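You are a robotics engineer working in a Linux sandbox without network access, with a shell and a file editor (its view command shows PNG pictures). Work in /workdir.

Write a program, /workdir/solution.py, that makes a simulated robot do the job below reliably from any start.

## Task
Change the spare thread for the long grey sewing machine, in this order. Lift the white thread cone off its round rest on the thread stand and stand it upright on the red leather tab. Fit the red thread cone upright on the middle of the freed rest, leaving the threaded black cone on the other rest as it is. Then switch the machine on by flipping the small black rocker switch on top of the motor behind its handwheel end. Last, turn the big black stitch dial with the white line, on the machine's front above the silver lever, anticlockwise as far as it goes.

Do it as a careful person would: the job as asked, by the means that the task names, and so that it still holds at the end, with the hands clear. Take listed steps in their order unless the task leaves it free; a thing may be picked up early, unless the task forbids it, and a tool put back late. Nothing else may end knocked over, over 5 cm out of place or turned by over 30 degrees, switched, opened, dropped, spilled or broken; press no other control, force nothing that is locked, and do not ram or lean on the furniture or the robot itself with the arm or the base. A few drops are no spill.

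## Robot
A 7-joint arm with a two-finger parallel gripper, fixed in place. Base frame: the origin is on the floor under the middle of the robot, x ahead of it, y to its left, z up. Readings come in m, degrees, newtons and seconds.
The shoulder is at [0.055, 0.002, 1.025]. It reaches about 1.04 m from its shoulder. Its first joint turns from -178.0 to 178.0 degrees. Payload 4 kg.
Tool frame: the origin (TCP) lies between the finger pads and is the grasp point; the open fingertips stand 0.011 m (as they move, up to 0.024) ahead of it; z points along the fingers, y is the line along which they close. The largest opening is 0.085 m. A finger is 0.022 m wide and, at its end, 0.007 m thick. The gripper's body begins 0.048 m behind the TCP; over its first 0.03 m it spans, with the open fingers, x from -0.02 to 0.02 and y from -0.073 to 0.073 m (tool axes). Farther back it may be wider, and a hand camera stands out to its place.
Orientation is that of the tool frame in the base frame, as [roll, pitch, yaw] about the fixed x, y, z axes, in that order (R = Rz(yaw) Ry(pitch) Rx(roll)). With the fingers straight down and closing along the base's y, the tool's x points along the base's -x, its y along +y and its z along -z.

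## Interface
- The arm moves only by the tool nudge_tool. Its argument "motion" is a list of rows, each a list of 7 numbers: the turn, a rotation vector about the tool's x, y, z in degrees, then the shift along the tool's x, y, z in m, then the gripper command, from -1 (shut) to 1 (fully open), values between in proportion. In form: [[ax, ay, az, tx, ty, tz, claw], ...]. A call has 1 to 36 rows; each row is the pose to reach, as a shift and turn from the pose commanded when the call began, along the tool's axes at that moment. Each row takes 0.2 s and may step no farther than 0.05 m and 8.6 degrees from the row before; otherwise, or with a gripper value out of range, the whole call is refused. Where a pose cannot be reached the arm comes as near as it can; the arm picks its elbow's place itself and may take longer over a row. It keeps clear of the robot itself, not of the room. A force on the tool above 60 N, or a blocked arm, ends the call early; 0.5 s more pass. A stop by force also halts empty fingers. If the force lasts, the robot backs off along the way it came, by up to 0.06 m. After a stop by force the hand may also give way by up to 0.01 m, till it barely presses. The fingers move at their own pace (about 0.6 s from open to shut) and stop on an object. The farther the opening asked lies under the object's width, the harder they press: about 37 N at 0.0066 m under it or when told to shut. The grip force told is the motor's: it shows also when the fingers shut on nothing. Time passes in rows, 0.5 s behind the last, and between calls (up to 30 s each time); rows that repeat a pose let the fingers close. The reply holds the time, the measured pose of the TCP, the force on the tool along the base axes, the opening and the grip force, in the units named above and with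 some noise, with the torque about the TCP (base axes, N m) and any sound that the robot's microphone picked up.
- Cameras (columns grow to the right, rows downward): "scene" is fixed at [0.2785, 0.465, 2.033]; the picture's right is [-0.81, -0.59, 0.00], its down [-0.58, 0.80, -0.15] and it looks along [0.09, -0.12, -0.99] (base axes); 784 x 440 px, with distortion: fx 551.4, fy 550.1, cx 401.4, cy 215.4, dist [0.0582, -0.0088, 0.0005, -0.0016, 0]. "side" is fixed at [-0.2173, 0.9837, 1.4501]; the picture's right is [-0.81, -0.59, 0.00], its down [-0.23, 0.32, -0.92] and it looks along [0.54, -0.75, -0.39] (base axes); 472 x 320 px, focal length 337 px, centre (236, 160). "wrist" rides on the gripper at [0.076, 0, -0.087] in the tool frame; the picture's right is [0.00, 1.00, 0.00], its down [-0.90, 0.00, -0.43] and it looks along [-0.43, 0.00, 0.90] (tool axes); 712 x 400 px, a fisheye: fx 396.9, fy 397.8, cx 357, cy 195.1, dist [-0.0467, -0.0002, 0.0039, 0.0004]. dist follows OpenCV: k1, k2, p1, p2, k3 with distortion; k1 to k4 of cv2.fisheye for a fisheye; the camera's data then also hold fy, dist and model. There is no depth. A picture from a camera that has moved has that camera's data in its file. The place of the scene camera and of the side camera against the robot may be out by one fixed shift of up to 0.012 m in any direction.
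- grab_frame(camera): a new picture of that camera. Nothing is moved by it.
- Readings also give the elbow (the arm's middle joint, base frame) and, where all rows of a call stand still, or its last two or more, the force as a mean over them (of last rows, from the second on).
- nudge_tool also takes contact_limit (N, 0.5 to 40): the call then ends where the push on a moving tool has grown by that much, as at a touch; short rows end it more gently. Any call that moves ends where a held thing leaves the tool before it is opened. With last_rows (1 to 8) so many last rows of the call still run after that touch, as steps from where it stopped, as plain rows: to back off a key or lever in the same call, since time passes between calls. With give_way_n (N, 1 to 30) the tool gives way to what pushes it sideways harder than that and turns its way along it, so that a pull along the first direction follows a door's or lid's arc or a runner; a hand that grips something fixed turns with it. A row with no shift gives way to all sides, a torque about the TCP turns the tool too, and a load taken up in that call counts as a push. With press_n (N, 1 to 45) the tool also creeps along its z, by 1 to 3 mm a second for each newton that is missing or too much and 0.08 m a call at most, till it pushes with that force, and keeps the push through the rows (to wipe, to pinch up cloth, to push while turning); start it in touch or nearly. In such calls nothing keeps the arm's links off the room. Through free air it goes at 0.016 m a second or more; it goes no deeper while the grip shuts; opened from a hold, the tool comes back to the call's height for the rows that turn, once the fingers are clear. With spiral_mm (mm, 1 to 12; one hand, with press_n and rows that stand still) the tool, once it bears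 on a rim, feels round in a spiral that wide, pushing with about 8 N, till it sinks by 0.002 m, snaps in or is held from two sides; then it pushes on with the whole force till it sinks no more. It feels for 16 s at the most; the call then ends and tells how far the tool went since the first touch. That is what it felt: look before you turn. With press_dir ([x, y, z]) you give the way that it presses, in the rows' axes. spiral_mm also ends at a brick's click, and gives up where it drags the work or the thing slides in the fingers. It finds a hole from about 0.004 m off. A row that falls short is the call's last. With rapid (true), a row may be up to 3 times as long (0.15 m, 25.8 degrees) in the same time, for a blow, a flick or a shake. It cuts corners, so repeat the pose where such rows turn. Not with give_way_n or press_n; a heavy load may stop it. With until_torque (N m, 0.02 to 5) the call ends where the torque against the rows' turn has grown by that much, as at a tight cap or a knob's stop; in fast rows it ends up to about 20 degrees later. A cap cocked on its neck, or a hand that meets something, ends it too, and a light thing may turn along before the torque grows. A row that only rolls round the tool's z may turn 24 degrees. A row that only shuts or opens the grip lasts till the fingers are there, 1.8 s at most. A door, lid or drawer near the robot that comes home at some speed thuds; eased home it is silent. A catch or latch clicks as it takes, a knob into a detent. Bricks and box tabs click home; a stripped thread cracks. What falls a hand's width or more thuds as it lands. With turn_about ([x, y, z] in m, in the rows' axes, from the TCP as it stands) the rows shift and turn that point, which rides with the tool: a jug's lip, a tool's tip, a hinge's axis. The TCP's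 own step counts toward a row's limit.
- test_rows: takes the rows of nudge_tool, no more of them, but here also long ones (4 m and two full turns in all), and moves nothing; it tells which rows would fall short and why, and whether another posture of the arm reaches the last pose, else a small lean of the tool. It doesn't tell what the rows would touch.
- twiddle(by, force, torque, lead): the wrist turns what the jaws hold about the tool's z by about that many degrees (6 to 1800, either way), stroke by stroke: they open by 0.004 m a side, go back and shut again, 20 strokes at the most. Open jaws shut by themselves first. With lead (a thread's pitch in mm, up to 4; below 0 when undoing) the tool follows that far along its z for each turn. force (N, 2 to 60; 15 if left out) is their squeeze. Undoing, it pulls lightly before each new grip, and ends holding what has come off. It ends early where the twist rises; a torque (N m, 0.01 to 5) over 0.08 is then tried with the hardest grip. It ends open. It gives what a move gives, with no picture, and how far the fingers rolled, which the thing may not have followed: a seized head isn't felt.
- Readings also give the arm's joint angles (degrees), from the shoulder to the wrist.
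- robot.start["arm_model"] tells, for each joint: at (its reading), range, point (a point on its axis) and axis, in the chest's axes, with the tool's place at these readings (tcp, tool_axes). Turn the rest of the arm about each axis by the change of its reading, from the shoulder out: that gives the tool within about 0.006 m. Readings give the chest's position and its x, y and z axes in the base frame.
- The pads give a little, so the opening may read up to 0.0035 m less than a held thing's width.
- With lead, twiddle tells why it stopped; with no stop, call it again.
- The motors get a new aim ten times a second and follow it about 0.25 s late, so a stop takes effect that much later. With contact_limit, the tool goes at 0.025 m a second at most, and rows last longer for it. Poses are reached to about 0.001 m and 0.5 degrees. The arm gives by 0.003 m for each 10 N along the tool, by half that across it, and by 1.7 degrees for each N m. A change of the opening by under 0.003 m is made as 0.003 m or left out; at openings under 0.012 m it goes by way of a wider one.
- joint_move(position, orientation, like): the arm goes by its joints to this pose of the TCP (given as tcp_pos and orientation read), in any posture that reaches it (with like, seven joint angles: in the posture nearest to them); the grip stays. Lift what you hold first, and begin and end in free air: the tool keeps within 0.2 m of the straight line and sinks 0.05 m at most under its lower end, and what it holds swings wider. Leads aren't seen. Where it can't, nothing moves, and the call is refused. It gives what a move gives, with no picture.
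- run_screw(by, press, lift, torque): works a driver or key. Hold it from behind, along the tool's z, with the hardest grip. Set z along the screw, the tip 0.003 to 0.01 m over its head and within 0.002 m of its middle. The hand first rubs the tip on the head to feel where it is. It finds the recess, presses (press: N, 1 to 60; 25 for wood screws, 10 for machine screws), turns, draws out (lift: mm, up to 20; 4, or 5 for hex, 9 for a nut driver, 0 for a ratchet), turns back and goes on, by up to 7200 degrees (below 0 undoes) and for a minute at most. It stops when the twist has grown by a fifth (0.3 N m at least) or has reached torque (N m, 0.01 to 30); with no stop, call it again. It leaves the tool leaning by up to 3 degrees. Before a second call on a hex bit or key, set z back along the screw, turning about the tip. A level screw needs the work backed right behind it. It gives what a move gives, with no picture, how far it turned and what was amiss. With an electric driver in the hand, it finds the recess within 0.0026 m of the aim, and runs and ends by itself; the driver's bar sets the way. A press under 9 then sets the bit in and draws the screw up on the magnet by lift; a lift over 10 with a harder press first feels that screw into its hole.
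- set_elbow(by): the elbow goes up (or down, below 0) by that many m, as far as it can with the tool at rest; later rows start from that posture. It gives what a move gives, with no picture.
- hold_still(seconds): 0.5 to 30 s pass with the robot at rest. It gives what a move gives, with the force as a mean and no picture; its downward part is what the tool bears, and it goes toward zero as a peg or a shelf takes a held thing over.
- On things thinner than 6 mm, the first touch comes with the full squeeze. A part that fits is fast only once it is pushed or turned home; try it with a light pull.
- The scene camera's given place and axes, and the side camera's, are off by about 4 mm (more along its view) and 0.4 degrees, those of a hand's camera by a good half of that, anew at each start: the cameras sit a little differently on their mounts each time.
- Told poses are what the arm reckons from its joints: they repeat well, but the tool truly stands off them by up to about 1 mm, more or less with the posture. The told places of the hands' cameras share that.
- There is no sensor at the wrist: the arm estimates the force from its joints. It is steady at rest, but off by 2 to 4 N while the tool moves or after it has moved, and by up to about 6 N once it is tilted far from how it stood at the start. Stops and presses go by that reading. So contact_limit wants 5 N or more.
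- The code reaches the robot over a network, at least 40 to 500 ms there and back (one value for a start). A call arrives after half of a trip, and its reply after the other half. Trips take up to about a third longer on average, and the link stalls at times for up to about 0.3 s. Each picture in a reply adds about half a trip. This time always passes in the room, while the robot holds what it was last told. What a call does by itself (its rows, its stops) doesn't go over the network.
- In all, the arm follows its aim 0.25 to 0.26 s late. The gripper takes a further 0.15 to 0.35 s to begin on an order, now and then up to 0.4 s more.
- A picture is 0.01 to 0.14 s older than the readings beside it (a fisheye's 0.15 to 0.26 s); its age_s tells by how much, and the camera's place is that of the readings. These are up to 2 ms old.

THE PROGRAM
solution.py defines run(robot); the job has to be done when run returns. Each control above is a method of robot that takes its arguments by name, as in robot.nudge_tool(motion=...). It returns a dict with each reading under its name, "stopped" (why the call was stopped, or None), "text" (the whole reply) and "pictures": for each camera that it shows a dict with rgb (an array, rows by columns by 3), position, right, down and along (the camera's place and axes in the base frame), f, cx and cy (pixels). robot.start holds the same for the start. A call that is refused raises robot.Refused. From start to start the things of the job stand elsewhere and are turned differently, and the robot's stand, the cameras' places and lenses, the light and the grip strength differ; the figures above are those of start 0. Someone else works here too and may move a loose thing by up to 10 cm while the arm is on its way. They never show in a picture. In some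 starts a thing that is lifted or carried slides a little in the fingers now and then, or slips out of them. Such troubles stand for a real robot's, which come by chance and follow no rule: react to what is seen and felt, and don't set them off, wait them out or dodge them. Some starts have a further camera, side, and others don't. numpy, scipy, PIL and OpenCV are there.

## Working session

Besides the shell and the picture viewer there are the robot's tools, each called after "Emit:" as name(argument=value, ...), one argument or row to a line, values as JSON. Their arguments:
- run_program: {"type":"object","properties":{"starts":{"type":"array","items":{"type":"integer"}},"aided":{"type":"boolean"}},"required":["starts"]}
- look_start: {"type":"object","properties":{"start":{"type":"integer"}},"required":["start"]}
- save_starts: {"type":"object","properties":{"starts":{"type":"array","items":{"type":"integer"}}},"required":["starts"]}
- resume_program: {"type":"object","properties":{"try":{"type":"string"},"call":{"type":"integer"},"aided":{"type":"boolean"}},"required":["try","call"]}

Start 0 reads:
time: 0.0
tcp_pos: [0.374, -0.0114, 1.1294]
orientation: [180.0, 0.1, -179.9]
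wrist_force: [0.0, 0.0, 0.0]
wrist_torque: [0.0, 0.0, 0.0]
finger_gap: 0.0853
grasp_force: 0.1
joint angles: [-113.6, -26.7, -72.2, 89.8, -25.7, 97.9, -140.4]
elbow: [0.129, 0.1821, 1.398]
chest position: [0.0, 0.0002, 1.0249]
chest axes: [[1.0, 0.0, 0.0], [0.0, 1.0, 0.0], [0.0, 0.0, 1.0]]
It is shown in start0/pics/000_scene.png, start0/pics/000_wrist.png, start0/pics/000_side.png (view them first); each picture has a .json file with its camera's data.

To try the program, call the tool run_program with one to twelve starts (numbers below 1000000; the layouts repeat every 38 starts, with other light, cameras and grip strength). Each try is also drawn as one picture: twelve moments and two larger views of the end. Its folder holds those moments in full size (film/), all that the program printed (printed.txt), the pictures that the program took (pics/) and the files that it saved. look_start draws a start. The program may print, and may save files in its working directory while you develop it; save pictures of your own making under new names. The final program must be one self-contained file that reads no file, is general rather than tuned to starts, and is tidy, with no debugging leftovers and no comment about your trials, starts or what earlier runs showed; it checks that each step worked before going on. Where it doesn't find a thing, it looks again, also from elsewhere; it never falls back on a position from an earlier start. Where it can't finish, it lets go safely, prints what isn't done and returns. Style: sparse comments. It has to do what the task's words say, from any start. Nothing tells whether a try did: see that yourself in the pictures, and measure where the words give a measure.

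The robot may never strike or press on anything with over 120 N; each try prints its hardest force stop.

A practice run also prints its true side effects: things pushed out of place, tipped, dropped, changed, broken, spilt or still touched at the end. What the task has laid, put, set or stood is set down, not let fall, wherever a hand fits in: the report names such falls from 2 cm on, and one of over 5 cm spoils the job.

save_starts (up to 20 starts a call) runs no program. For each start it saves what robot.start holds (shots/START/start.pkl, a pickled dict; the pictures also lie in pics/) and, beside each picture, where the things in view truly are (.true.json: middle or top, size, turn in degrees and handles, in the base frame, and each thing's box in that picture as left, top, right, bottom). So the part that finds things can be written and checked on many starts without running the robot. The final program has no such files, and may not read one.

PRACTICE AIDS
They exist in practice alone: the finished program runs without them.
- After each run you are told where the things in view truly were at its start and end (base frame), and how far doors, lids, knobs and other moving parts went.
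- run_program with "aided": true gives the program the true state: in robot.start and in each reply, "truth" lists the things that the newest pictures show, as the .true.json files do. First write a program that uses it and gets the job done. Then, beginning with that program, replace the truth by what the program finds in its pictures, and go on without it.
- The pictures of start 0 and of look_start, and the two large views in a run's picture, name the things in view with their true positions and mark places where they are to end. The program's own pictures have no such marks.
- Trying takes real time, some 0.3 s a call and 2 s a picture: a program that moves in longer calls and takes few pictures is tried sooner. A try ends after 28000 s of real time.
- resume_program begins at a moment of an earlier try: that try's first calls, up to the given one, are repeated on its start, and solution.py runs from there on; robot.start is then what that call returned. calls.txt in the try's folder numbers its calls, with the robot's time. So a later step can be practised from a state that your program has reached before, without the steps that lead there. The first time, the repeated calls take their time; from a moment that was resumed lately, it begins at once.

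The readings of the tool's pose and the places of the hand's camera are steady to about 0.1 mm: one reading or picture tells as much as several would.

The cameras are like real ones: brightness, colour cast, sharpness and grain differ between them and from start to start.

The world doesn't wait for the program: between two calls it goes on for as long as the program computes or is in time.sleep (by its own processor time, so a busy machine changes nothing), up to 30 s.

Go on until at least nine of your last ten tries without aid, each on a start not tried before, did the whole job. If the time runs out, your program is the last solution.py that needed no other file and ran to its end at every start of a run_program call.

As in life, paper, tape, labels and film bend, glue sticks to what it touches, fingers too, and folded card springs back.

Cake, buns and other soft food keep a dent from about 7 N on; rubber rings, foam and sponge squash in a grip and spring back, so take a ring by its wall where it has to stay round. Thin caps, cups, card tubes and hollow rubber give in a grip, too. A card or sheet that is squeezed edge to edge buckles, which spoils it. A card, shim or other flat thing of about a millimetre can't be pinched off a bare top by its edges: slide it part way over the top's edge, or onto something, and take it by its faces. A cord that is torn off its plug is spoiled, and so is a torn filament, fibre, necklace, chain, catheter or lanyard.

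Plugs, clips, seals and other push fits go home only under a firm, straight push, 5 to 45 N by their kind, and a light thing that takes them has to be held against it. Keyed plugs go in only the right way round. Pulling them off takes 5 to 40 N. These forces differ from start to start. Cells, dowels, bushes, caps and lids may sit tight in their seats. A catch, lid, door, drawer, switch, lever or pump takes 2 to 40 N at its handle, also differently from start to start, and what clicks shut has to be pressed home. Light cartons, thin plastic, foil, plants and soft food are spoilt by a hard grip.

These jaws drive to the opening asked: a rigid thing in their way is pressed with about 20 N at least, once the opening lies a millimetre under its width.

```bash
cd /workdir; ls -laR . | head -50; cat start0/pics/*.json; nproc; free -g; python3 -c "import cv2, scipy, numpy; print(cv2.__version__, scipy.__version__, numpy.__version__)"; python3 --version
```

```text
.:
total 16
drwxr-xr-x  4 agent agent 4096 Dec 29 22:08 .
drwxr-xr-x 22 root  root  4096 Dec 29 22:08 ..
drwxr-xr-x  2 agent agent 4096 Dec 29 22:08 pics
drwxr-xr-x  3 agent agent 4096 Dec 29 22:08 start0

./pics:
total 8
drwxr-xr-x 2 agent agent 4096 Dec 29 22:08 .
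drwxr-xr-x 4 agent agent 4096 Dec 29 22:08 ..

./start0:
total 12
drwxr-xr-x 3 agent agent 4096 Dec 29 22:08 .
drwxr-xr-x 4 agent agent 4096 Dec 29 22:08 ..
drwxr-xr-x 2 agent agent 4096 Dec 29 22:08 pics

./start0/pics:
total 1016
drwxr-xr-x 2 agent agent   4096 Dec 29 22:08 .
drwxr-xr-x 3 agent agent   4096 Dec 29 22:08 ..
-rw-r--r-- 1 agent agent    274 Jan  1  1970 000_scene.json
-rw-r--r-- 1 agent agent 481423 Jan  1  1970 000_scene.png
-rw-r--r-- 1 agent agent    199 Jan  1  1970 000_side.json
-rw-r--r-- 1 agent agent 214600 Jan  1  1970 000_side.png
-rw-r--r-- 1 agent agent    273 Jan  1  1970 000_wrist.json
-rw-r--r-- 1 agent agent 315899 Jan  1  1970 000_wrist.png
{"position": [0.2785, 0.465, 2.033], "right": [-0.8103, -0.5861, 0.0], "down": [-0.5795, 0.8012, -0.149], "along": [0.0873, -0.1207, -0.9888], "f": 551.4, "cx": 401.4, "cy": 215.4, "fy": 550.1, "dist": [0.0582, -0.0088, 0.0005, -0.0016, 0], "model": "radial", "age_s": 0.04}{"position": [-0.2173, 0.9837, 1.4501], "right": [-0.8106, -0.5856, 0.0], "down": [-0.2304, 0.3189, -0.9194], "along": [0.5384, -0.7453, -0.3934], "f": 337.2, "cx": 236.0, "cy": 160.0, "age_s": 0.04}{"position": [0.2994, -0.0112, 1.2162], "right": [-0.0009, 1.0, -0.0008], "down": [0.902, 0.0012, 0.4316], "along": [0.4316, -0.0003, -0.902], "f": 396.9, "cx": 357.0, "cy": 195.1, "fy": 397.8, "dist": [-0.0467, -0.0002, 0.0039, 0.0004], "model": "fisheye", "age_s": 0.252}2
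               total        used        free      shared  buff/cache   available
Mem:               3           0           3           0           0           3
Swap:              0           0           0
4.12.0 1.16.1 2.3.5
Python 3.13.15
```

View /workdir/start0/pics/000_scene.png

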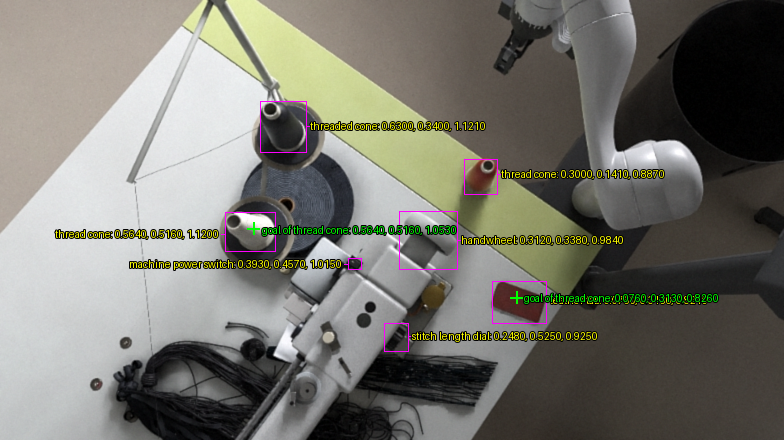

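View /workdir/start0/pics/000_wrist.png

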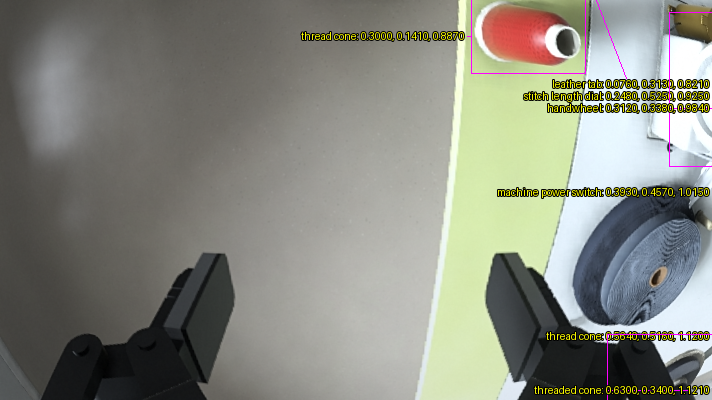

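View /workdir/start0/pics/000_side.png

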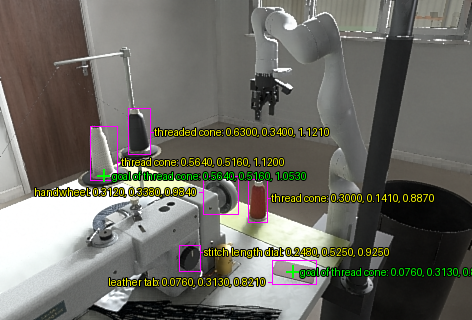

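Emit:
save_starts(
  starts=[0,1,2,3,4,5,6,7,8,9,10,11,12,13,14,15,16,17,18,19],
)

```text
shots/0: start.pkl, pics/000_scene.true.json, pics/000_wrist.true.json, pics/000_side.true.json
shots/1: start.pkl, pics/000_scene.true.json, pics/000_wrist.true.json, pics/000_side.true.json
shots/2: start.pkl, pics/000_scene.true.json, pics/000_wrist.true.json, pics/000_side.true.json
shots/3: start.pkl, pics/000_scene.true.json, pics/000_wrist.true.json, pics/000_side.true.json
shots/4: start.pkl, pics/000_scene.true.json, pics/000_wrist.true.json, pics/000_side.true.json
shots/5: start.pkl, pics/000_scene.true.json, pics/000_wrist.true.json, pics/000_side.true.json
shots/6: start.pkl, pics/000_scene.true.json, pics/000_wrist.true.json, pics/000_side.true.json
shots/7: start.pkl, pics/000_scene.true.json, pics/000_wrist.true.json, pics/000_side.true.json
shots/8: start.pkl, pics/000_scene.true.json, pics/000_wrist.true.json, pics/000_side.true.json
shots/9: start.pkl, pics/000_scene.true.json, pics/000_wrist.true.json, pics/000_side.true.json
shots/10: start.pkl, pics/000_scene.true.json, pics/000_wrist.true.json, pics/000_side.true.json
shots/11: start.pkl, pics/000_scene.true.json, pics/000_wrist.true.json, pics/000_side.true.json
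shots/12: start.pkl, pics/000_scene.true.json, pics/000_wrist.true.json, pics/000_side.true.json
shots/13: start.pkl, pics/000_scene.true.json, pics/000_wrist.true.json, pics/000_side.true.json
shots/14: start.pkl, pics/000_scene.true.json, pics/000_wrist.true.json, pics/000_side.true.json
shots/15: start.pkl, pics/000_scene.true.json, pics/000_wrist.true.json, pics/000_side.true.json
shots/16: start.pkl, pics/000_scene.true.json, pics/000_wrist.true.json, pics/000_side.true.json
shots/17: start.pkl, pics/000_scene.true.json, pics/000_wrist.true.json, pics/000_side.true.json
shots/18: start.pkl, pics/000_scene.true.json, pics/000_wrist.true.json, pics/000_side.true.json
shots/19: start.pkl, pics/000_scene.true.json, pics/000_wrist.true.json, pics/000_side.true.json
```

```bash
cd /workdir; ls shots shots/0 shots/0/pics; cat shots/0/pics/000_scene.true.json; echo; python3 -c "
import pickle
d=pickle.load(open('shots/0/start.pkl','rb'))
for k,v in d.items():
    if k=='pictures':
        for c,p in v.items(): print(c,{a:(b if a!='rgb' else b.shape) for a,b in p.items()})
    else: print(k,':',v)
"
```

```text
shots:
0
1
10
11
12
13
14
15
16
17
18
19
2
3
4
5
6
7
8
9

shots/0:
pics
start.pkl

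shots/0/pics:
000_scene.json
000_scene.png
000_scene.true.json
000_side.json
000_side.png
000_side.true.json
000_wrist.json
000_wrist.png
000_wrist.true.json
{"time_s": 0.0, "things": [{"name": "thread cone", "centre": [0.564, 0.516, 1.12], "size": [0.066, 0.066, 0.135], "yaw": 90.0, "tilt": 0, "foot_top_z": [1.053, 1.188], "box": [225, 212, 275, 251]}, {"name": "leather tab", "centre": [0.076, 0.313, 0.821], "size": [0.06, 0.11, 0.003], "yaw": -74.0, "tilt": 0, "foot_top_z": [0.82, 0.823], "box": [492, 281, 546, 323]}, {"name": "thread cone", "centre": [0.3, 0.141, 0.887], "size": [0.066, 0.066, 0.135], "yaw": 169.0, "tilt": 0, "foot_top_z": [0.82, 0.955], "box": [464, 159, 497, 194]}, {"name": "free spool rest", "top": [0.564, 0.516, 1.053], "size": [0.08, 0.08], "yaw": 90.0}, {"name": "machine power switch", "centre": [0.393, 0.457, 1.015], "moves": "turns", "axis": [0.0, 1.0, 0.0], "pivot": [0.393, 0.457, 1.013], "now": -12.0, "shut_open": [-12.0, 12.0], "box": [348, 258, 361, 269]}, {"name": "stitch length dial", "centre": [0.248, 0.525, 0.925], "handles": [[0.248, 0.525, 0.925]], "moves": "turns", "axis": [1.0, 0.0, 0.0], "pivot": [0.257, 0.525, 0.925], "now": 60.0, "shut_open": [0.0, 120.0], "box": [384, 323, 408, 351]}, {"name": "handwheel", "centre": [0.312, 0.338, 0.984], "handles": [[0.312, 0.325, 0.984]], "moves": "turns", "axis": [0.0, 1.0, 0.0], "pivot": [0.312, 0.341, 0.984], "now": 0.0, "shut_open": [0.0, 360.0], "box": [399, 211, 457, 269]}, {"name": "threaded cone", "centre": [0.63, 0.34, 1.121], "size": [0.066, 0.066, 0.136], "yaw": 90.0, "tilt": 0, "foot_top_z": [1.053, 1.189], "box": [260, 101, 306, 152]}]}
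stopped : None
text : time: 0.0
tcp_pos: [0.374, -0.0114, 1.1294]
orientation: [180.0, 0.1, -179.9]
wrist_force: [0.0, 0.0, 0.0]
wrist_torque: [0.0, 0.0, 0.0]
finger_gap: 0.0853
grasp_force: 0.1
joint angles: [-113.6, -26.7, -72.2, 89.8, -25.7, 97.9, -140.4]
elbow: [0.129, 0.1821, 1.398]
chest position: [0.0, 0.0002, 1.0249]
chest axes: [[1.0, 0.0, 0.0], [0.0, 1.0, 0.0], [0.0, 0.0, 1.0]]
time : 0.0
tcp_pos : [0.374, -0.0114, 1.1294]
orientation : [180.0, 0.1, -179.9]
wrist_force : [0.0, 0.0, 0.0]
wrist_torque : [0.0, 0.0, 0.0]
finger_gap : 0.0853
grasp_force : 0.1
joint angles : [-113.6, -26.7, -72.2, 89.8, -25.7, 97.9, -140.4]
elbow : [0.129, 0.1821, 1.398]
chest position : [0.0, 0.0002, 1.0249]
chest axes : [[1.0, 0.0, 0.0], [0.0, 1.0, 0.0], [0.0, 0.0, 1.0]]
scene {'position': array([0.2785, 0.465 , 2.033 ]), 'right': array([-0.8103, -0.5861,  0.    ]), 'down': array([-0.5795,  0.8012, -0.149 ]), 'along': array([ 0.0873, -0.1207, -0.9888]), 'f': 551.4, 'cx': 401.4, 'cy': 215.4, 'fy': 550.1, 'dist': array([ 0.0582, -0.0088,  0.0005, -0.0016,  0.    ]), 'model': 'radial', 'age_s': 0.04, 'rgb': (440, 784, 3)}
wrist {'position': array([ 0.2994, -0.0112,  1.2162]), 'right': array([-9.e-04,  1.e+00, -8.e-04]), 'down': array([0.902 , 0.0012, 0.4316]), 'along': array([ 4.316e-01, -3.000e-04, -9.020e-01]), 'f': 396.9, 'cx': 357.0, 'cy': 195.1, 'fy': 397.8, 'dist': array([-0.0467, -0.0002,  0.0039,  0.0004]), 'model': 'fisheye', 'age_s': 0.252, 'rgb': (400, 712, 3)}
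side {'position': array([-0.2173,  0.9837,  1.4501]), 'right': array([-0.8106, -0.5856,  0.    ]), 'down': array([-0.2304,  0.3189, -0.9194]), 'along': array([ 0.5384, -0.7453, -0.3934]), 'f': 337.2, 'cx': 236.0, 'cy': 160.0, 'age_s': 0.04, 'rgb': (320, 472, 3)}
arm_model : {'at': [-113.6, -26.73, -72.25, 89.84, -25.69, 97.93, -140.42], 'range': [[-175.0, 175.0], [-126.0, 126.0], [-175.0, 175.0], [2.0, 145.0], [-175.0, 175.0], [-117.0, 117.0], [-175.0, 175.0]], 'point': [[0.06, 0.0, -0.1284], [0.0551, 0.0022, 0.0], [0.0871, 0.0914, 0.1879], [0.129, 0.1823, 0.3731], [0.2922, 0.0553, 0.3994], [0.3732, -0.0113, 0.4142], [0.3737, -0.0112, 0.2468]], 'axis': [[0.0, 0.0, 1.0], [0.9164, -0.4003, 0.0], [-0.1801, -0.4122, -0.8931], [0.62, 0.6574, -0.4284], [-0.7642, 0.6297, -0.1397], [0.6358, 0.7718, 0.001], [-0.002, 0.0004, 1.0]], 'slides': [False, False, False, False, False, False, False], 'tcp': [0.374, -0.0113, 0.1047], 'tool_axes': [[-1.0, -0.0018, -0.002], [-0.0018, 1.0, -0.0004], [0.002, -0.0004, -1.0]]}
```

Emit:
save_starts(
  starts=[20,21,22,23,24,25,26,27,28,29,30,31,32,33,34,35,36,37,38,39],
)

```text
shots/20: start.pkl, pics/000_scene.true.json, pics/000_wrist.true.json, pics/000_side.true.json
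shots/21: start.pkl, pics/000_scene.true.json, pics/000_wrist.true.json, pics/000_side.true.json
shots/22: start.pkl, pics/000_scene.true.json, pics/000_wrist.true.json, pics/000_side.true.json
shots/23: start.pkl, pics/000_scene.true.json, pics/000_wrist.true.json, pics/000_side.true.json
shots/24: start.pkl, pics/000_scene.true.json, pics/000_wrist.true.json, pics/000_side.true.json
shots/25: start.pkl, pics/000_scene.true.json, pics/000_wrist.true.json, pics/000_side.true.json
shots/26: start.pkl, pics/000_scene.true.json, pics/000_wrist.true.json, pics/000_side.true.json
shots/27: start.pkl, pics/000_scene.true.json, pics/000_wrist.true.json, pics/000_side.true.json
shots/28: start.pkl, pics/000_scene.true.json, pics/000_wrist.true.json, pics/000_side.true.json
shots/29: start.pkl, pics/000_scene.true.json, pics/000_wrist.true.json, pics/000_side.true.json
shots/30: start.pkl, pics/000_scene.true.json, pics/000_wrist.true.json, pics/000_side.true.json
shots/31: start.pkl, pics/000_scene.true.json, pics/000_wrist.true.json, pics/000_side.true.json
shots/32: start.pkl, pics/000_scene.true.json, pics/000_wrist.true.json, pics/000_side.true.json
shots/33: start.pkl, pics/000_scene.true.json, pics/000_wrist.true.json, pics/000_side.true.json
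shots/34: start.pkl, pics/000_scene.true.json, pics/000_wrist.true.json, pics/000_side.true.json
shots/35: start.pkl, pics/000_scene.true.json, pics/000_wrist.true.json, pics/000_side.true.json
shots/36: start.pkl, pics/000_scene.true.json, pics/000_wrist.true.json, pics/000_side.true.json
shots/37: start.pkl, pics/000_scene.true.json, pics/000_wrist.true.json, pics/000_side.true.json
shots/38: start.pkl, pics/000_scene.true.json, pics/000_wrist.true.json, pics/000_side.true.json
shots/39: start.pkl, pics/000_scene.true.json, pics/000_wrist.true.json, pics/000_side.true.json
```

```bash
cd /workdir; mkdir -p dev; cat > dev/summ.py <<'E'
import pickle,json,glob,os,numpy as np
for s in sorted(int(x) for x in os.listdir('shots')):
    d=pickle.load(open(f'shots/{s}/start.pkl','rb'))
    T={}
    th=json.load(open(f'shots/{s}/pics/000_scene.true.json'))['things']
    out=[]
    for t in th:
        c=t.get('centre',t.get('top'))
        out.append(f"{t['name'][:9]}{c}"+(f"y{t['yaw']:.0f}" if 'leath' in t['name'] else '')+(f"ax{t['axis'][:2]}n{t['now']}" if 'axis' in t and 'hand' not in t['name'] else ''))
    print(s,list(d['pictures']),'tcp',d['tcp_pos'],'chest',d['chest position'],'cam',d['pictures']['scene']['position'],d['pictures']['scene']['rgb'].shape,d['pictures']['wrist']['rgb'].shape)
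    print('   ',' '.join(out))
E
python3 dev/summ.py
```

```text
0 ['scene', 'wrist', 'side'] tcp [0.374, -0.0114, 1.1294] chest [0.0, 0.0002, 1.0249] cam [0.2785 0.465  2.033 ] (440, 784, 3) (400, 712, 3)
    thread co[0.564, 0.516, 1.12] leather t[0.076, 0.313, 0.821]y-74 thread co[0.3, 0.141, 0.887] free spoo[0.564, 0.516, 1.053] machine p[0.393, 0.457, 1.015]ax[0.0, 1.0]n-12.0 stitch le[0.248, 0.525, 0.925]ax[1.0, 0.0]n60.0 handwheel[0.312, 0.338, 0.984] threaded [0.63, 0.34, 1.121]
1 ['scene', 'wrist', 'side'] tcp [0.2555, 0.276, 1.278] chest [-0.0, 0.0, 1.0246] cam [0.3968 0.2724 2.0424] (440, 784, 3) (400, 712, 3)
    thread co[0.614, 0.566, 1.12] leather t[0.212, 0.309, 0.821]y-130 thread co[0.23, 0.186, 0.887] free spoo[0.614, 0.566, 1.053] machine p[0.443, 0.507, 1.015]ax[0.0, 1.0]n-12.0 stitch le[0.298, 0.575, 0.925]ax[1.0, 0.0]n60.0 handwheel[0.362, 0.388, 0.984] winder te[0.396, 0.634, 1.077]ax[0.0, 0.0]n90.0 oil reser[0.283, 0.465, 0.886]ax[-1.0, 0.0]n-0.0
2 ['scene', 'wrist', 'side'] tcp [0.374, 0.0101, 1.1292] chest [-0.0002, 0.0001, 1.0246] cam [0.4576 0.545  2.0462] (440, 784, 3) (400, 712, 3)
    thread co[0.184, 0.814, 1.12] leather t[0.534, 0.36, 0.821]y-142 thread co[0.482, 0.476, 0.887] free spoo[0.184, 0.814, 1.053] machine p[0.243, 0.643, 1.015]ax[-1.0, 0.0]n-12.0 stitch le[0.175, 0.498, 0.925]ax[0.0, 1.0]n60.0
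3 ['scene', 'wrist', 'side'] tcp [0.3713, -0.0413, 1.1292] chest [0.0, 0.0001, 1.0248] cam [0.3635 0.4283 2.0356] (440, 784, 3) (400, 712, 3)
    thread co[0.614, 0.516, 1.12] leather t[0.147, 0.243, 0.821]y19 thread co[0.414, 0.23, 0.887] free spoo[0.614, 0.516, 1.053] machine p[0.443, 0.457, 1.015]ax[0.0, 1.0]n-12.0 stitch le[0.298, 0.525, 0.925]ax[1.0, 0.0]n60.0 handwheel[0.362, 0.338, 0.984]
4 ['scene', 'wrist', 'side'] tcp [0.3701, -0.0515, 1.1293] chest [0.0, 0.0, 1.0248] cam [0.3594 0.1797 2.0452] (440, 784, 3) (400, 712, 3)
    thread co[0.614, 0.516, 1.12] leather t[0.175, 0.361, 0.821]y-3 thread co[0.58, 0.174, 0.887] free spoo[0.614, 0.516, 1.053] machine p[0.443, 0.457, 1.015]ax[0.0, 1.0]n-12.0 stitch le[0.298, 0.525, 0.925]ax[1.0, 0.0]n60.0 handwheel[0.362, 0.338, 0.984]
5 ['scene', 'wrist', 'side'] tcp [0.3029, -0.2222, 1.2794] chest [0.0, 0.0001, 1.0248] cam [0.4382 0.0788 2.0212] (440, 784, 3) (400, 712, 3)
    thread co[0.799, -0.211, 1.12] leather t[0.234, -0.131, 0.821]y-113 thread co[0.505, -0.448, 0.887] free spoo[0.799, -0.211, 1.053] machine p[0.636, -0.131, 1.015]ax[0.71, 0.71]n-12.0 stitch le[0.582, 0.019, 0.925]ax[0.71, -0.71]n60.0 handwheel[0.495, -0.159, 0.984]
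6 ['scene', 'wrist', 'side'] tcp [0.3595, 0.1103, 1.2796] chest [0.0002, 0.0, 1.025] cam [0.0941 0.6144 1.9952] (440, 784, 3) (400, 712, 3)
    thread co[0.564, 0.566, 1.12] leather t[0.044, 0.43, 0.821]y-145 thread co[0.518, 0.228, 0.887] free spoo[0.564, 0.566, 1.053] machine p[0.392, 0.507, 1.015]ax[0.0, 1.0]n-12.0 stitch le[0.248, 0.575, 0.925]ax[1.0, 0.0]n60.0 handwheel[0.312, 0.388, 0.984] threaded [0.63, 0.39, 1.121]
7 ['scene', 'wrist', 'side'] tcp [0.3339, 0.1726, 1.2793] chest [0.0001, 0.0, 1.0248] cam [0.0676 0.6074 1.958 ] (440, 784, 3) (400, 712, 3)
    thread co[0.564, 0.566, 1.12] leather t[0.288, 0.254, 0.821]y102 thread co[0.406, 0.24, 0.887] free spoo[0.564, 0.566, 1.053] machine p[0.392, 0.507, 1.015]ax[0.0, 1.0]n-12.0 stitch le[0.248, 0.575, 0.925]ax[1.0, 0.0]n60.0 handwheel[0.312, 0.388, 0.984] threaded [0.63, 0.39, 1.121]
8 ['scene', 'wrist', 'side'] tcp [0.3717, 0.0268, 1.1294] chest [-0.0002, 0.0, 1.0249] cam [0.3395 0.3668 2.0515] (440, 784, 3) (400, 712, 3)
    thread co[0.184, 0.814, 1.12] leather t[0.511, 0.503, 0.821]y88 thread co[0.379, 0.494, 0.887] free spoo[0.184, 0.814, 1.053] machine p[0.243, 0.643, 1.015]ax[-1.0, 0.0]n-12.0 stitch le[0.175, 0.498, 0.925]ax[0.0, 1.0]n60.0
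9 ['scene', 'wrist', 'side'] tcp [0.3312, 0.1789, 1.2791] chest [0.0, -0.0001, 1.0248] cam [0.3201 0.6856 2.328 ] (440, 784, 3) (400, 712, 3)
    thread co[0.664, 0.566, 1.12] leather t[0.275, 0.241, 0.821]y-63 thread co[0.29, 0.35, 0.887] free spoo[0.664, 0.566, 1.053] machine p[0.493, 0.507, 1.015]ax[0.0, 1.0]n-12.0 stitch le[0.348, 0.575, 0.925]ax[1.0, 0.0]n60.0 handwheel[0.412, 0.388, 0.984]
10 ['scene', 'wrist', 'side'] tcp [0.372, -0.0447, 1.1291] chest [-0.0001, -0.0001, 1.025] cam [0.3775 0.3991 2.0395] (440, 784, 3) (400, 712, 3)
    thread co[0.614, 0.516, 1.12] leather t[0.153, 0.262, 0.821]y-46 thread co[0.414, 0.159, 0.887] free spoo[0.614, 0.516, 1.053] machine p[0.443, 0.457, 1.015]ax[0.0, 1.0]n-12.0 stitch le[0.298, 0.525, 0.925]ax[1.0, 0.0]n60.0 handwheel[0.362, 0.338, 0.984]
11 ['scene', 'wrist', 'side'] tcp [0.2636, 0.2691, 1.2783] chest [0.0002, 0.0001, 1.0247] cam [0.2088 0.3285 2.0382] (440, 784, 3) (400, 712, 3)
    thread co[0.614, 0.516, 1.12] leather t[0.098, 0.363, 0.821]y173 thread co[0.399, 0.247, 0.887] free spoo[0.614, 0.516, 1.053] machine p[0.443, 0.457, 1.015]ax[0.0, 1.0]n-12.0 stitch le[0.298, 0.525, 0.925]ax[1.0, 0.0]n60.0 handwheel[0.362, 0.338, 0.984] winder te[0.396, 0.584, 1.077]ax[0.0, 0.0]n90.0 oil reser[0.283, 0.415, 0.886]ax[-1.0, 0.0]n-0.0
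12 ['scene', 'wrist', 'side'] tcp [0.37, 0.0445, 1.1293] chest [0.0001, 0.0002, 1.0247] cam [-0.1616 -0.3718  1.9874] (440, 784, 3) (400, 712, 3)
    thread co[0.466, -0.664, 1.12] leather t[0.183, -0.24, 0.821]y26 thread co[0.092, -0.425, 0.887] free spoo[0.466, -0.664, 1.053] machine p[0.407, -0.493, 1.015]ax[1.0, 0.0]n-12.0 stitch le[0.475, -0.348, 0.925]ax[0.0, -1.0]n60.0 oil reser[0.365, -0.333, 0.886]ax[0.0, 1.0]n-0.0
13 ['scene', 'wrist', 'side'] tcp [0.3707, 0.0412, 1.1293] chest [0.0001, -0.0, 1.0248] cam [ 0.0023 -0.4034  2.031 ] (440, 784, 3) (400, 712, 3)
    thread co[0.466, -0.664, 1.12] leather t[0.26, -0.231, 0.821]y-12 thread co[0.114, -0.591, 0.887] free spoo[0.466, -0.664, 1.053] machine p[0.407, -0.493, 1.015]ax[1.0, 0.0]n-12.0 stitch le[0.475, -0.348, 0.925]ax[0.0, -1.0]n60.0 oil reser[0.365, -0.333, 0.886]ax[0.0, 1.0]n-0.0
14 ['scene', 'wrist', 'side'] tcp [0.3725, -0.0232, 1.1294] chest [0.0001, -0.0001, 1.0246] cam [0.2731 0.2273 2.0465] (440, 784, 3) (400, 712, 3)
    thread co[0.564, 0.566, 1.12] leather t[0.247, 0.339, 0.821]y-123 thread co[0.468, 0.206, 0.887] free spoo[0.564, 0.566, 1.053] machine p[0.393, 0.507, 1.015]ax[0.0, 1.0]n-12.0 stitch le[0.248, 0.575, 0.925]ax[1.0, 0.0]n60.0 handwheel[0.312, 0.388, 0.984]
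15 ['scene', 'wrist', 'side'] tcp [0.3633, 0.0986, 1.2794] chest [0.0001, -0.0001, 1.0248] cam [-0.0161  0.3759  1.9805] (440, 784, 3) (400, 712, 3)
    thread co[0.564, 0.566, 1.12] leather t[0.217, 0.306, 0.821]y-131 thread co[0.382, 0.22, 0.887] free spoo[0.564, 0.566, 1.053] machine p[0.392, 0.507, 1.015]ax[0.0, 1.0]n-12.0 stitch le[0.248, 0.575, 0.925]ax[1.0, 0.0]n60.0 handwheel[0.312, 0.388, 0.984] threaded [0.63, 0.39, 1.121]
16 ['scene', 'wrist', 'side'] tcp [0.3716, -0.0393, 1.1292] chest [0.0, 0.0001, 1.0249] cam [0.2743 0.4389 2.023 ] (440, 784, 3) (400, 712, 3)
    thread co[0.614, 0.516, 1.12] leather t[0.3, 0.148, 0.821]y-38 thread co[0.241, 0.334, 0.887] free spoo[0.614, 0.516, 1.053] machine p[0.443, 0.457, 1.015]ax[0.0, 1.0]n-12.0 stitch le[0.298, 0.525, 0.925]ax[1.0, 0.0]n60.0 handwheel[0.362, 0.338, 0.984]
17 ['scene', 'wrist', 'side'] tcp [0.3734, 0.0029, 1.1297] chest [0.0001, 0.0001, 1.0248] cam [0.2321 0.1488 2.0216] (440, 784, 3) (400, 712, 3)
    thread co[0.564, 0.566, 1.12] leather t[0.147, 0.222, 0.821]y42 thread co[0.254, 0.351, 0.887] free spoo[0.564, 0.566, 1.053] machine p[0.393, 0.507, 1.015]ax[0.0, 1.0]n-12.0 stitch le[0.248, 0.575, 0.925]ax[1.0, 0.0]n60.0 handwheel[0.312, 0.388, 0.984]
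18 ['scene', 'wrist', 'side'] tcp [0.2822, 0.2486, 1.279] chest [-0.0001, 0.0, 1.0248] cam [0.5065 0.1237 2.0058] (440, 784, 3) (400, 712, 3)
    thread co[0.799, 0.001, 1.12] leather t[0.336, 0.138, 0.821]y-7 thread co[0.464, -0.016, 0.887] free spoo[0.799, 0.001, 1.053] machine p[0.636, 0.081, 1.015]ax[0.71, 0.71]n-12.0 stitch le[0.582, 0.231, 0.925]ax[0.71, -0.71]n60.0 handwheel[0.495, 0.054, 0.984]
19 ['scene', 'wrist', 'side'] tcp [0.3757, 0.0147, 1.2797] chest [0.0001, 0.0001, 1.0249] cam [0.4159 0.1301 2.0214] (440, 784, 3) (400, 712, 3)
    thread co[0.664, 0.516, 1.12] leather t[0.395, 0.28, 0.821]y-61 thread co[0.489, 0.177, 0.887] free spoo[0.664, 0.516, 1.053] machine p[0.492, 0.457, 1.015]ax[0.0, 1.0]n-12.0 stitch le[0.348, 0.525, 0.925]ax[1.0, 0.0]n60.0 handwheel[0.412, 0.338, 0.984]
20 ['scene', 'wrist', 'side'] tcp [0.2713, 0.2602, 1.2785] chest [0.0, 0.0, 1.025] cam [0.5089 0.2449 2.0239] (440, 784, 3) (400, 712, 3)
    thread co[0.714, 0.416, 1.12] leather t[0.273, 0.11, 0.821]y-172 thread co[0.443, 0.133, 0.887] free spoo[0.714, 0.416, 1.053] machine p[0.543, 0.357, 1.015]ax[0.0, 1.0]n-12.0 stitch le[0.398, 0.425, 0.925]ax[1.0, 0.0]n60.0 handwheel[0.462, 0.238, 0.984] winder te[0.496, 0.484, 1.077]ax[0.0, 0.0]n90.0 oil reser[0.383, 0.315, 0.886]ax[-1.0, 0.0]n-0.0 wound bob[0.472, 0.579, 1.05]
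21 ['scene', 'wrist', 'side'] tcp [0.3547, 0.1264, 1.2793] chest [-0.0002, 0.0001, 1.0248] cam [0.4102 0.1115 2.0313] (440, 784, 3) (400, 712, 3)
    thread co[0.614, 0.516, 1.12] leather t[0.329, 0.299, 0.821]y-99 thread co[0.573, 0.131, 0.887] free spoo[0.614, 0.516, 1.053] machine p[0.442, 0.457, 1.015]ax[0.0, 1.0]n-12.0 stitch le[0.298, 0.525, 0.925]ax[1.0, 0.0]n60.0 handwheel[0.362, 0.338, 0.984] threaded [0.68, 0.34, 1.121]
22 ['scene', 'wrist', 'side'] tcp [0.3725, -0.0515, 1.2793] chest [0.0001, -0.0, 1.0248] cam [0.4436 0.2163 2.0097] (440, 784, 3) (400, 712, 3)
    thread co[0.835, -0.034, 1.12] leather t[0.317, -0.034, 0.821]y29 thread co[0.421, 0.037, 0.887] free spoo[0.835, -0.034, 1.053] machine p[0.672, 0.046, 1.015]ax[0.71, 0.71]n-12.0 stitch le[0.617, 0.196, 0.925]ax[0.71, -0.71]n60.0 handwheel[0.53, 0.018, 0.984] threaded [0.757, -0.205, 1.121]
23 ['scene', 'wrist', 'side'] tcp [0.3516, 0.1342, 1.279] chest [0.0001, 0.0, 1.0249] cam [0.5612 0.0129 2.0182] (440, 784, 3) (400, 712, 3)
    thread co[0.799, 0.001, 1.12] leather t[0.397, 0.158, 0.821]y139 thread co[0.407, -0.054, 0.887] free spoo[0.799, 0.001, 1.053] machine p[0.636, 0.081, 1.015]ax[0.71, 0.71]n-12.0 stitch le[0.582, 0.231, 0.925]ax[0.71, -0.71]n60.0 handwheel[0.495, 0.054, 0.984] winder te[0.693, 0.204, 1.077]ax[0.0, 0.0]n90.0 oil reser[0.493, 0.164, 0.886]ax[-0.71, 0.71]n-0.0
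24 ['scene', 'wrist', 'side'] tcp [0.376, -0.0028, 1.2795] chest [0.0001, -0.0001, 1.0248] cam [0.4985 0.2062 1.9823] (440, 784, 3) (400, 712, 3)
    thread co[0.566, -0.064, 1.12] leather t[0.199, 0.347, 0.821]y-156 thread co[0.338, 0.173, 0.888] free spoo[0.566, -0.064, 1.053] machine p[0.507, 0.107, 1.015]ax[1.0, 0.0]n-12.0 stitch le[0.575, 0.252, 0.925]ax[0.0, -1.0]n60.0 sewing th[0.503, -0.14, 1.248] threaded [0.39, -0.13, 1.121] handwheel[0.388, 0.188, 0.984] winder te[0.634, 0.154, 1.077]ax[0.0, 0.0]n90.0
25 ['scene', 'wrist', 'side'] tcp [0.3704, -0.0502, 1.1293] chest [-0.0001, -0.0001, 1.0247] cam [0.2103 0.5904 1.9914] (440, 784, 3) (400, 712, 3)
    thread co[0.664, 0.566, 1.12] leather t[0.466, 0.2, 0.821]y-21 thread co[0.287, 0.382, 0.887] free spoo[0.664, 0.566, 1.053] machine p[0.493, 0.507, 1.015]ax[0.0, 1.0]n-12.0 stitch le[0.348, 0.575, 0.925]ax[1.0, 0.0]n60.0
26 ['scene', 'wrist', 'side'] tcp [0.3006, 0.2257, 1.2786] chest [0.0001, 0.0, 1.0247] cam [0.4091 0.3866 2.0636] (440, 784, 3) (400, 712, 3)
    thread co[0.664, 0.566, 1.12] leather t[0.146, 0.234, 0.821]y-4 thread co[0.407, 0.189, 0.887] free spoo[0.664, 0.566, 1.053] machine p[0.493, 0.507, 1.015]ax[0.0, 1.0]n-12.0 stitch le[0.348, 0.575, 0.925]ax[1.0, 0.0]n60.0 handwheel[0.412, 0.388, 0.984]
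27 ['scene', 'wrist', 'side'] tcp [0.3734, -0.0259, 1.1294] chest [0.0, -0.0001, 1.0248] cam [0.3627 0.0452 2.0143] (440, 784, 3) (400, 712, 3)
    thread co[0.564, 0.566, 1.12] leather t[0.276, 0.325, 0.821]y94 thread co[0.511, 0.246, 0.887] free spoo[0.564, 0.566, 1.053] machine p[0.393, 0.507, 1.015]ax[0.0, 1.0]n-12.0 stitch le[0.248, 0.575, 0.925]ax[1.0, 0.0]n60.0 handwheel[0.312, 0.388, 0.984]
28 ['scene', 'wrist', 'side'] tcp [0.2782, 0.2533, 1.2787] chest [0.0001, 0.0002, 1.0247] cam [0.4494 0.271  2.0358] (440, 784, 3) (400, 712, 3)
    thread co[0.664, 0.516, 1.12] leather t[0.401, 0.26, 0.821]y-165 thread co[0.604, 0.162, 0.887] free spoo[0.664, 0.516, 1.053] machine p[0.493, 0.457, 1.015]ax[0.0, 1.0]n-12.0 stitch le[0.348, 0.525, 0.925]ax[1.0, 0.0]n60.0 handwheel[0.412, 0.338, 0.984] winder te[0.446, 0.584, 1.077]ax[0.0, 0.0]n90.0 oil reser[0.333, 0.415, 0.886]ax[-1.0, 0.0]n-0.0
29 ['scene', 'wrist', 'side'] tcp [0.282, 0.2494, 1.2786] chest [-0.0001, 0.0, 1.025] cam [0.1554 0.3697 2.0432] (440, 784, 3) (400, 712, 3)
    thread co[0.614, 0.566, 1.12] leather t[0.095, 0.24, 0.821]y-172 thread co[0.283, 0.254, 0.887] free spoo[0.614, 0.566, 1.053] machine p[0.443, 0.507, 1.015]ax[0.0, 1.0]n-12.0 stitch le[0.298, 0.575, 0.925]ax[1.0, 0.0]n60.0 handwheel[0.362, 0.388, 0.984] oil reser[0.283, 0.465, 0.886]ax[-1.0, 0.0]n-0.0 winder te[0.396, 0.634, 1.077]ax[0.0, 0.0]n90.0
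30 ['scene', 'wrist', 'side'] tcp [0.3735, -0.022, 1.1291] chest [-0.0002, -0.0001, 1.0248] cam [0.2401 0.3842 2.0428] (440, 784, 3) (400, 712, 3)
    thread co[0.564, 0.566, 1.12] leather t[0.237, 0.35, 0.821]y113 thread co[0.494, 0.228, 0.887] free spoo[0.564, 0.566, 1.053] machine p[0.393, 0.507, 1.015]ax[0.0, 1.0]n-12.0 stitch le[0.248, 0.575, 0.925]ax[1.0, 0.0]n60.0 handwheel[0.312, 0.388, 0.984]
31 ['scene', 'wrist', 'side'] tcp [0.3177, -0.2013, 1.2791] chest [0.0, 0.0002, 1.0248] cam [ 0.5009 -0.3106  2.0443] (440, 784, 3) (400, 712, 3)
    thread co[0.814, 0.017, 1.12] leather t[0.306, -0.368, 0.821]y-91 thread co[0.644, -0.359, 0.887] free spoo[0.814, 0.017, 1.053] machine p[0.643, -0.043, 1.015]ax[0.0, 1.0]n-12.0 stitch le[0.498, 0.025, 0.925]ax[1.0, 0.0]n60.0 handwheel[0.562, -0.162, 0.984] oil reser[0.483, -0.085, 0.886]ax[-1.0, 0.0]n-0.0 winder te[0.596, 0.085, 1.077]ax[0.0, 0.0]n90.0
32 ['scene', 'wrist', 'side'] tcp [0.3724, -0.0366, 1.1294] chest [0.0, 0.0, 1.0246] cam [0.2685 0.3186 2.0473] (440, 784, 3) (400, 712, 3)
    thread co[0.664, 0.566, 1.12] leather t[0.248, 0.431, 0.821]y161 thread co[0.398, 0.278, 0.887] free spoo[0.664, 0.566, 1.053] machine p[0.493, 0.507, 1.015]ax[0.0, 1.0]n-12.0 stitch le[0.348, 0.575, 0.925]ax[1.0, 0.0]n60.0
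33 ['scene', 'wrist', 'side'] tcp [0.4862, -0.1125, 1.1302] chest [0.0001, -0.0, 1.0248] cam [0.346  0.5154 2.0198] (440, 784, 3) (400, 712, 3)
    thread co[0.714, 0.516, 1.12] leather t[0.39, 0.314, 0.821]y-88 thread co[0.509, 0.268, 0.887] free spoo[0.714, 0.516, 1.053] machine p[0.543, 0.457, 1.015]ax[0.0, 1.0]n-12.0 stitch le[0.398, 0.525, 0.925]ax[1.0, 0.0]n60.0
34 ['scene', 'wrist', 'side'] tcp [0.3122, 0.21, 1.2788] chest [-0.0002, 0.0001, 1.025] cam [0.1071 0.3637 2.0168] (440, 784, 3) (400, 712, 3)
    thread co[0.614, 0.516, 1.12] leather t[0.304, 0.145, 0.821]y-151 thread co[0.587, 0.128, 0.887] free spoo[0.614, 0.516, 1.053] machine p[0.442, 0.457, 1.015]ax[0.0, 1.0]n-12.0 stitch le[0.298, 0.525, 0.925]ax[1.0, 0.0]n60.0 handwheel[0.362, 0.338, 0.984] threaded [0.68, 0.34, 1.121] winder te[0.396, 0.585, 1.077]ax[0.0, 0.0]n90.0 oil reser[0.283, 0.415, 0.886]ax[-1.0, 0.0]n-0.0
35 ['scene', 'wrist', 'side'] tcp [0.3713, -0.0434, 1.1292] chest [-0.0001, -0.0, 1.0247] cam [0.4146 0.3921 2.0307] (440, 784, 3) (400, 712, 3)
    thread co[0.614, 0.516, 1.12] leather t[0.193, 0.281, 0.821]y-155 thread co[0.361, 0.145, 0.887] free spoo[0.614, 0.516, 1.053] machine p[0.443, 0.457, 1.015]ax[0.0, 1.0]n-12.0 stitch le[0.298, 0.525, 0.925]ax[1.0, 0.0]n60.0 handwheel[0.362, 0.338, 0.984]
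36 ['scene', 'wrist', 'side'] tcp [0.3216, 0.1953, 1.2794] chest [0.0001, 0.0001, 1.0247] cam [0.3531 0.5389 2.0129] (440, 784, 3) (400, 712, 3)
    thread co[0.614, 0.516, 1.12] leather t[0.113, 0.176, 0.821]y179 thread co[0.256, 0.323, 0.887] free spoo[0.614, 0.516, 1.053] machine p[0.442, 0.457, 1.015]ax[0.0, 1.0]n-12.0 stitch le[0.298, 0.525, 0.925]ax[1.0, 0.0]n60.0 handwheel[0.362, 0.338, 0.984] threaded [0.68, 0.34, 1.121] winder te[0.396, 0.585, 1.077]ax[0.0, 0.0]n90.0
37 ['scene', 'wrist', 'side'] tcp [0.3625, 0.0994, 1.2795] chest [-0.0, -0.0001, 1.0248] cam [ 0.1678 -0.0604  1.9315] (440, 784, 3) (400, 712, 3)
    thread co[0.814, -0.083, 1.12] leather t[0.404, -0.463, 0.821]y90 thread co[0.578, -0.405, 0.887] free spoo[0.814, -0.083, 1.053] machine p[0.643, -0.143, 1.015]ax[0.0, 1.0]n-12.0 stitch le[0.498, -0.075, 0.925]ax[1.0, 0.0]n60.0 wound bob[0.572, 0.079, 1.05] bobbin wi[0.587, 0.1, 1.05]ax[0.0, 0.0]n0.0 winder te[0.596, -0.015, 1.077]ax[0.0, 0.0]n90.0 sewing th[0.743, 0.182, 1.19]
38 ['scene', 'wrist', 'side'] tcp [0.3278, 0.1846, 1.279] chest [0.0001, -0.0001, 1.0248] cam [0.2207 0.3598 2.0507] (440, 784, 3) (400, 712, 3)
    thread co[0.564, 0.516, 1.12] leather t[0.076, 0.313, 0.821]y-74 thread co[0.3, 0.141, 0.887] free spoo[0.564, 0.516, 1.053] machine p[0.393, 0.457, 1.015]ax[0.0, 1.0]n-12.0 stitch le[0.248, 0.525, 0.925]ax[1.0, 0.0]n60.0 handwheel[0.312, 0.338, 0.984] threaded [0.63, 0.34, 1.121] sewing th[0.64, 0.453, 1.248] winder te[0.346, 0.584, 1.077]ax[0.0, 0.0]n90.0
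39 ['scene', 'wrist', 'side'] tcp [0.3562, 0.1203, 1.2794] chest [-0.0, -0.0, 1.0247] cam [0.2151 0.4345 2.0263] (440, 784, 3) (400, 712, 3)
    thread co[0.614, 0.566, 1.12] leather t[0.212, 0.309, 0.821]y-130 thread co[0.23, 0.186, 0.887] free spoo[0.614, 0.566, 1.053] machine p[0.442, 0.507, 1.015]ax[0.0, 1.0]n-12.0 stitch le[0.298, 0.575, 0.925]ax[1.0, 0.0]n60.0 handwheel[0.362, 0.388, 0.984]
```

```bash
cd /workdir; cat > dev/mont.py <<'E'
import pickle,sys,cv2,numpy as np
cam=sys.argv[1]; out=sys.argv[2]; ss=[int(x) for x in sys.argv[4:]]; nc=int(sys.argv[3])
ims=[]
for s in ss:
    d=pickle.load(open(f'shots/{s}/start.pkl','rb'))
    im=d['pictures'][cam]['rgb'][:,:,::-1].copy()
    cv2.putText(im,str(s),(5,22),0,0.8,(0,255,255),2)
    ims.append(im)
while len(ims)%nc: ims.append(ims[0]*0)
cv2.imwrite(out,np.vstack([np.hstack(ims[i:i+nc]) for i in range(0,len(ims),nc)]))
E
mkdir -p v; python3 dev/mont.py scene v/a.png 2 0 1 2 5 9 12; python3 dev/mont.py scene v/b.png 2 18 24 31 37 25 33;  python3 dev/mont.py side v/c.png 3 0 1 2 5 9 12 18 24 37
```

```text
(no output)
```

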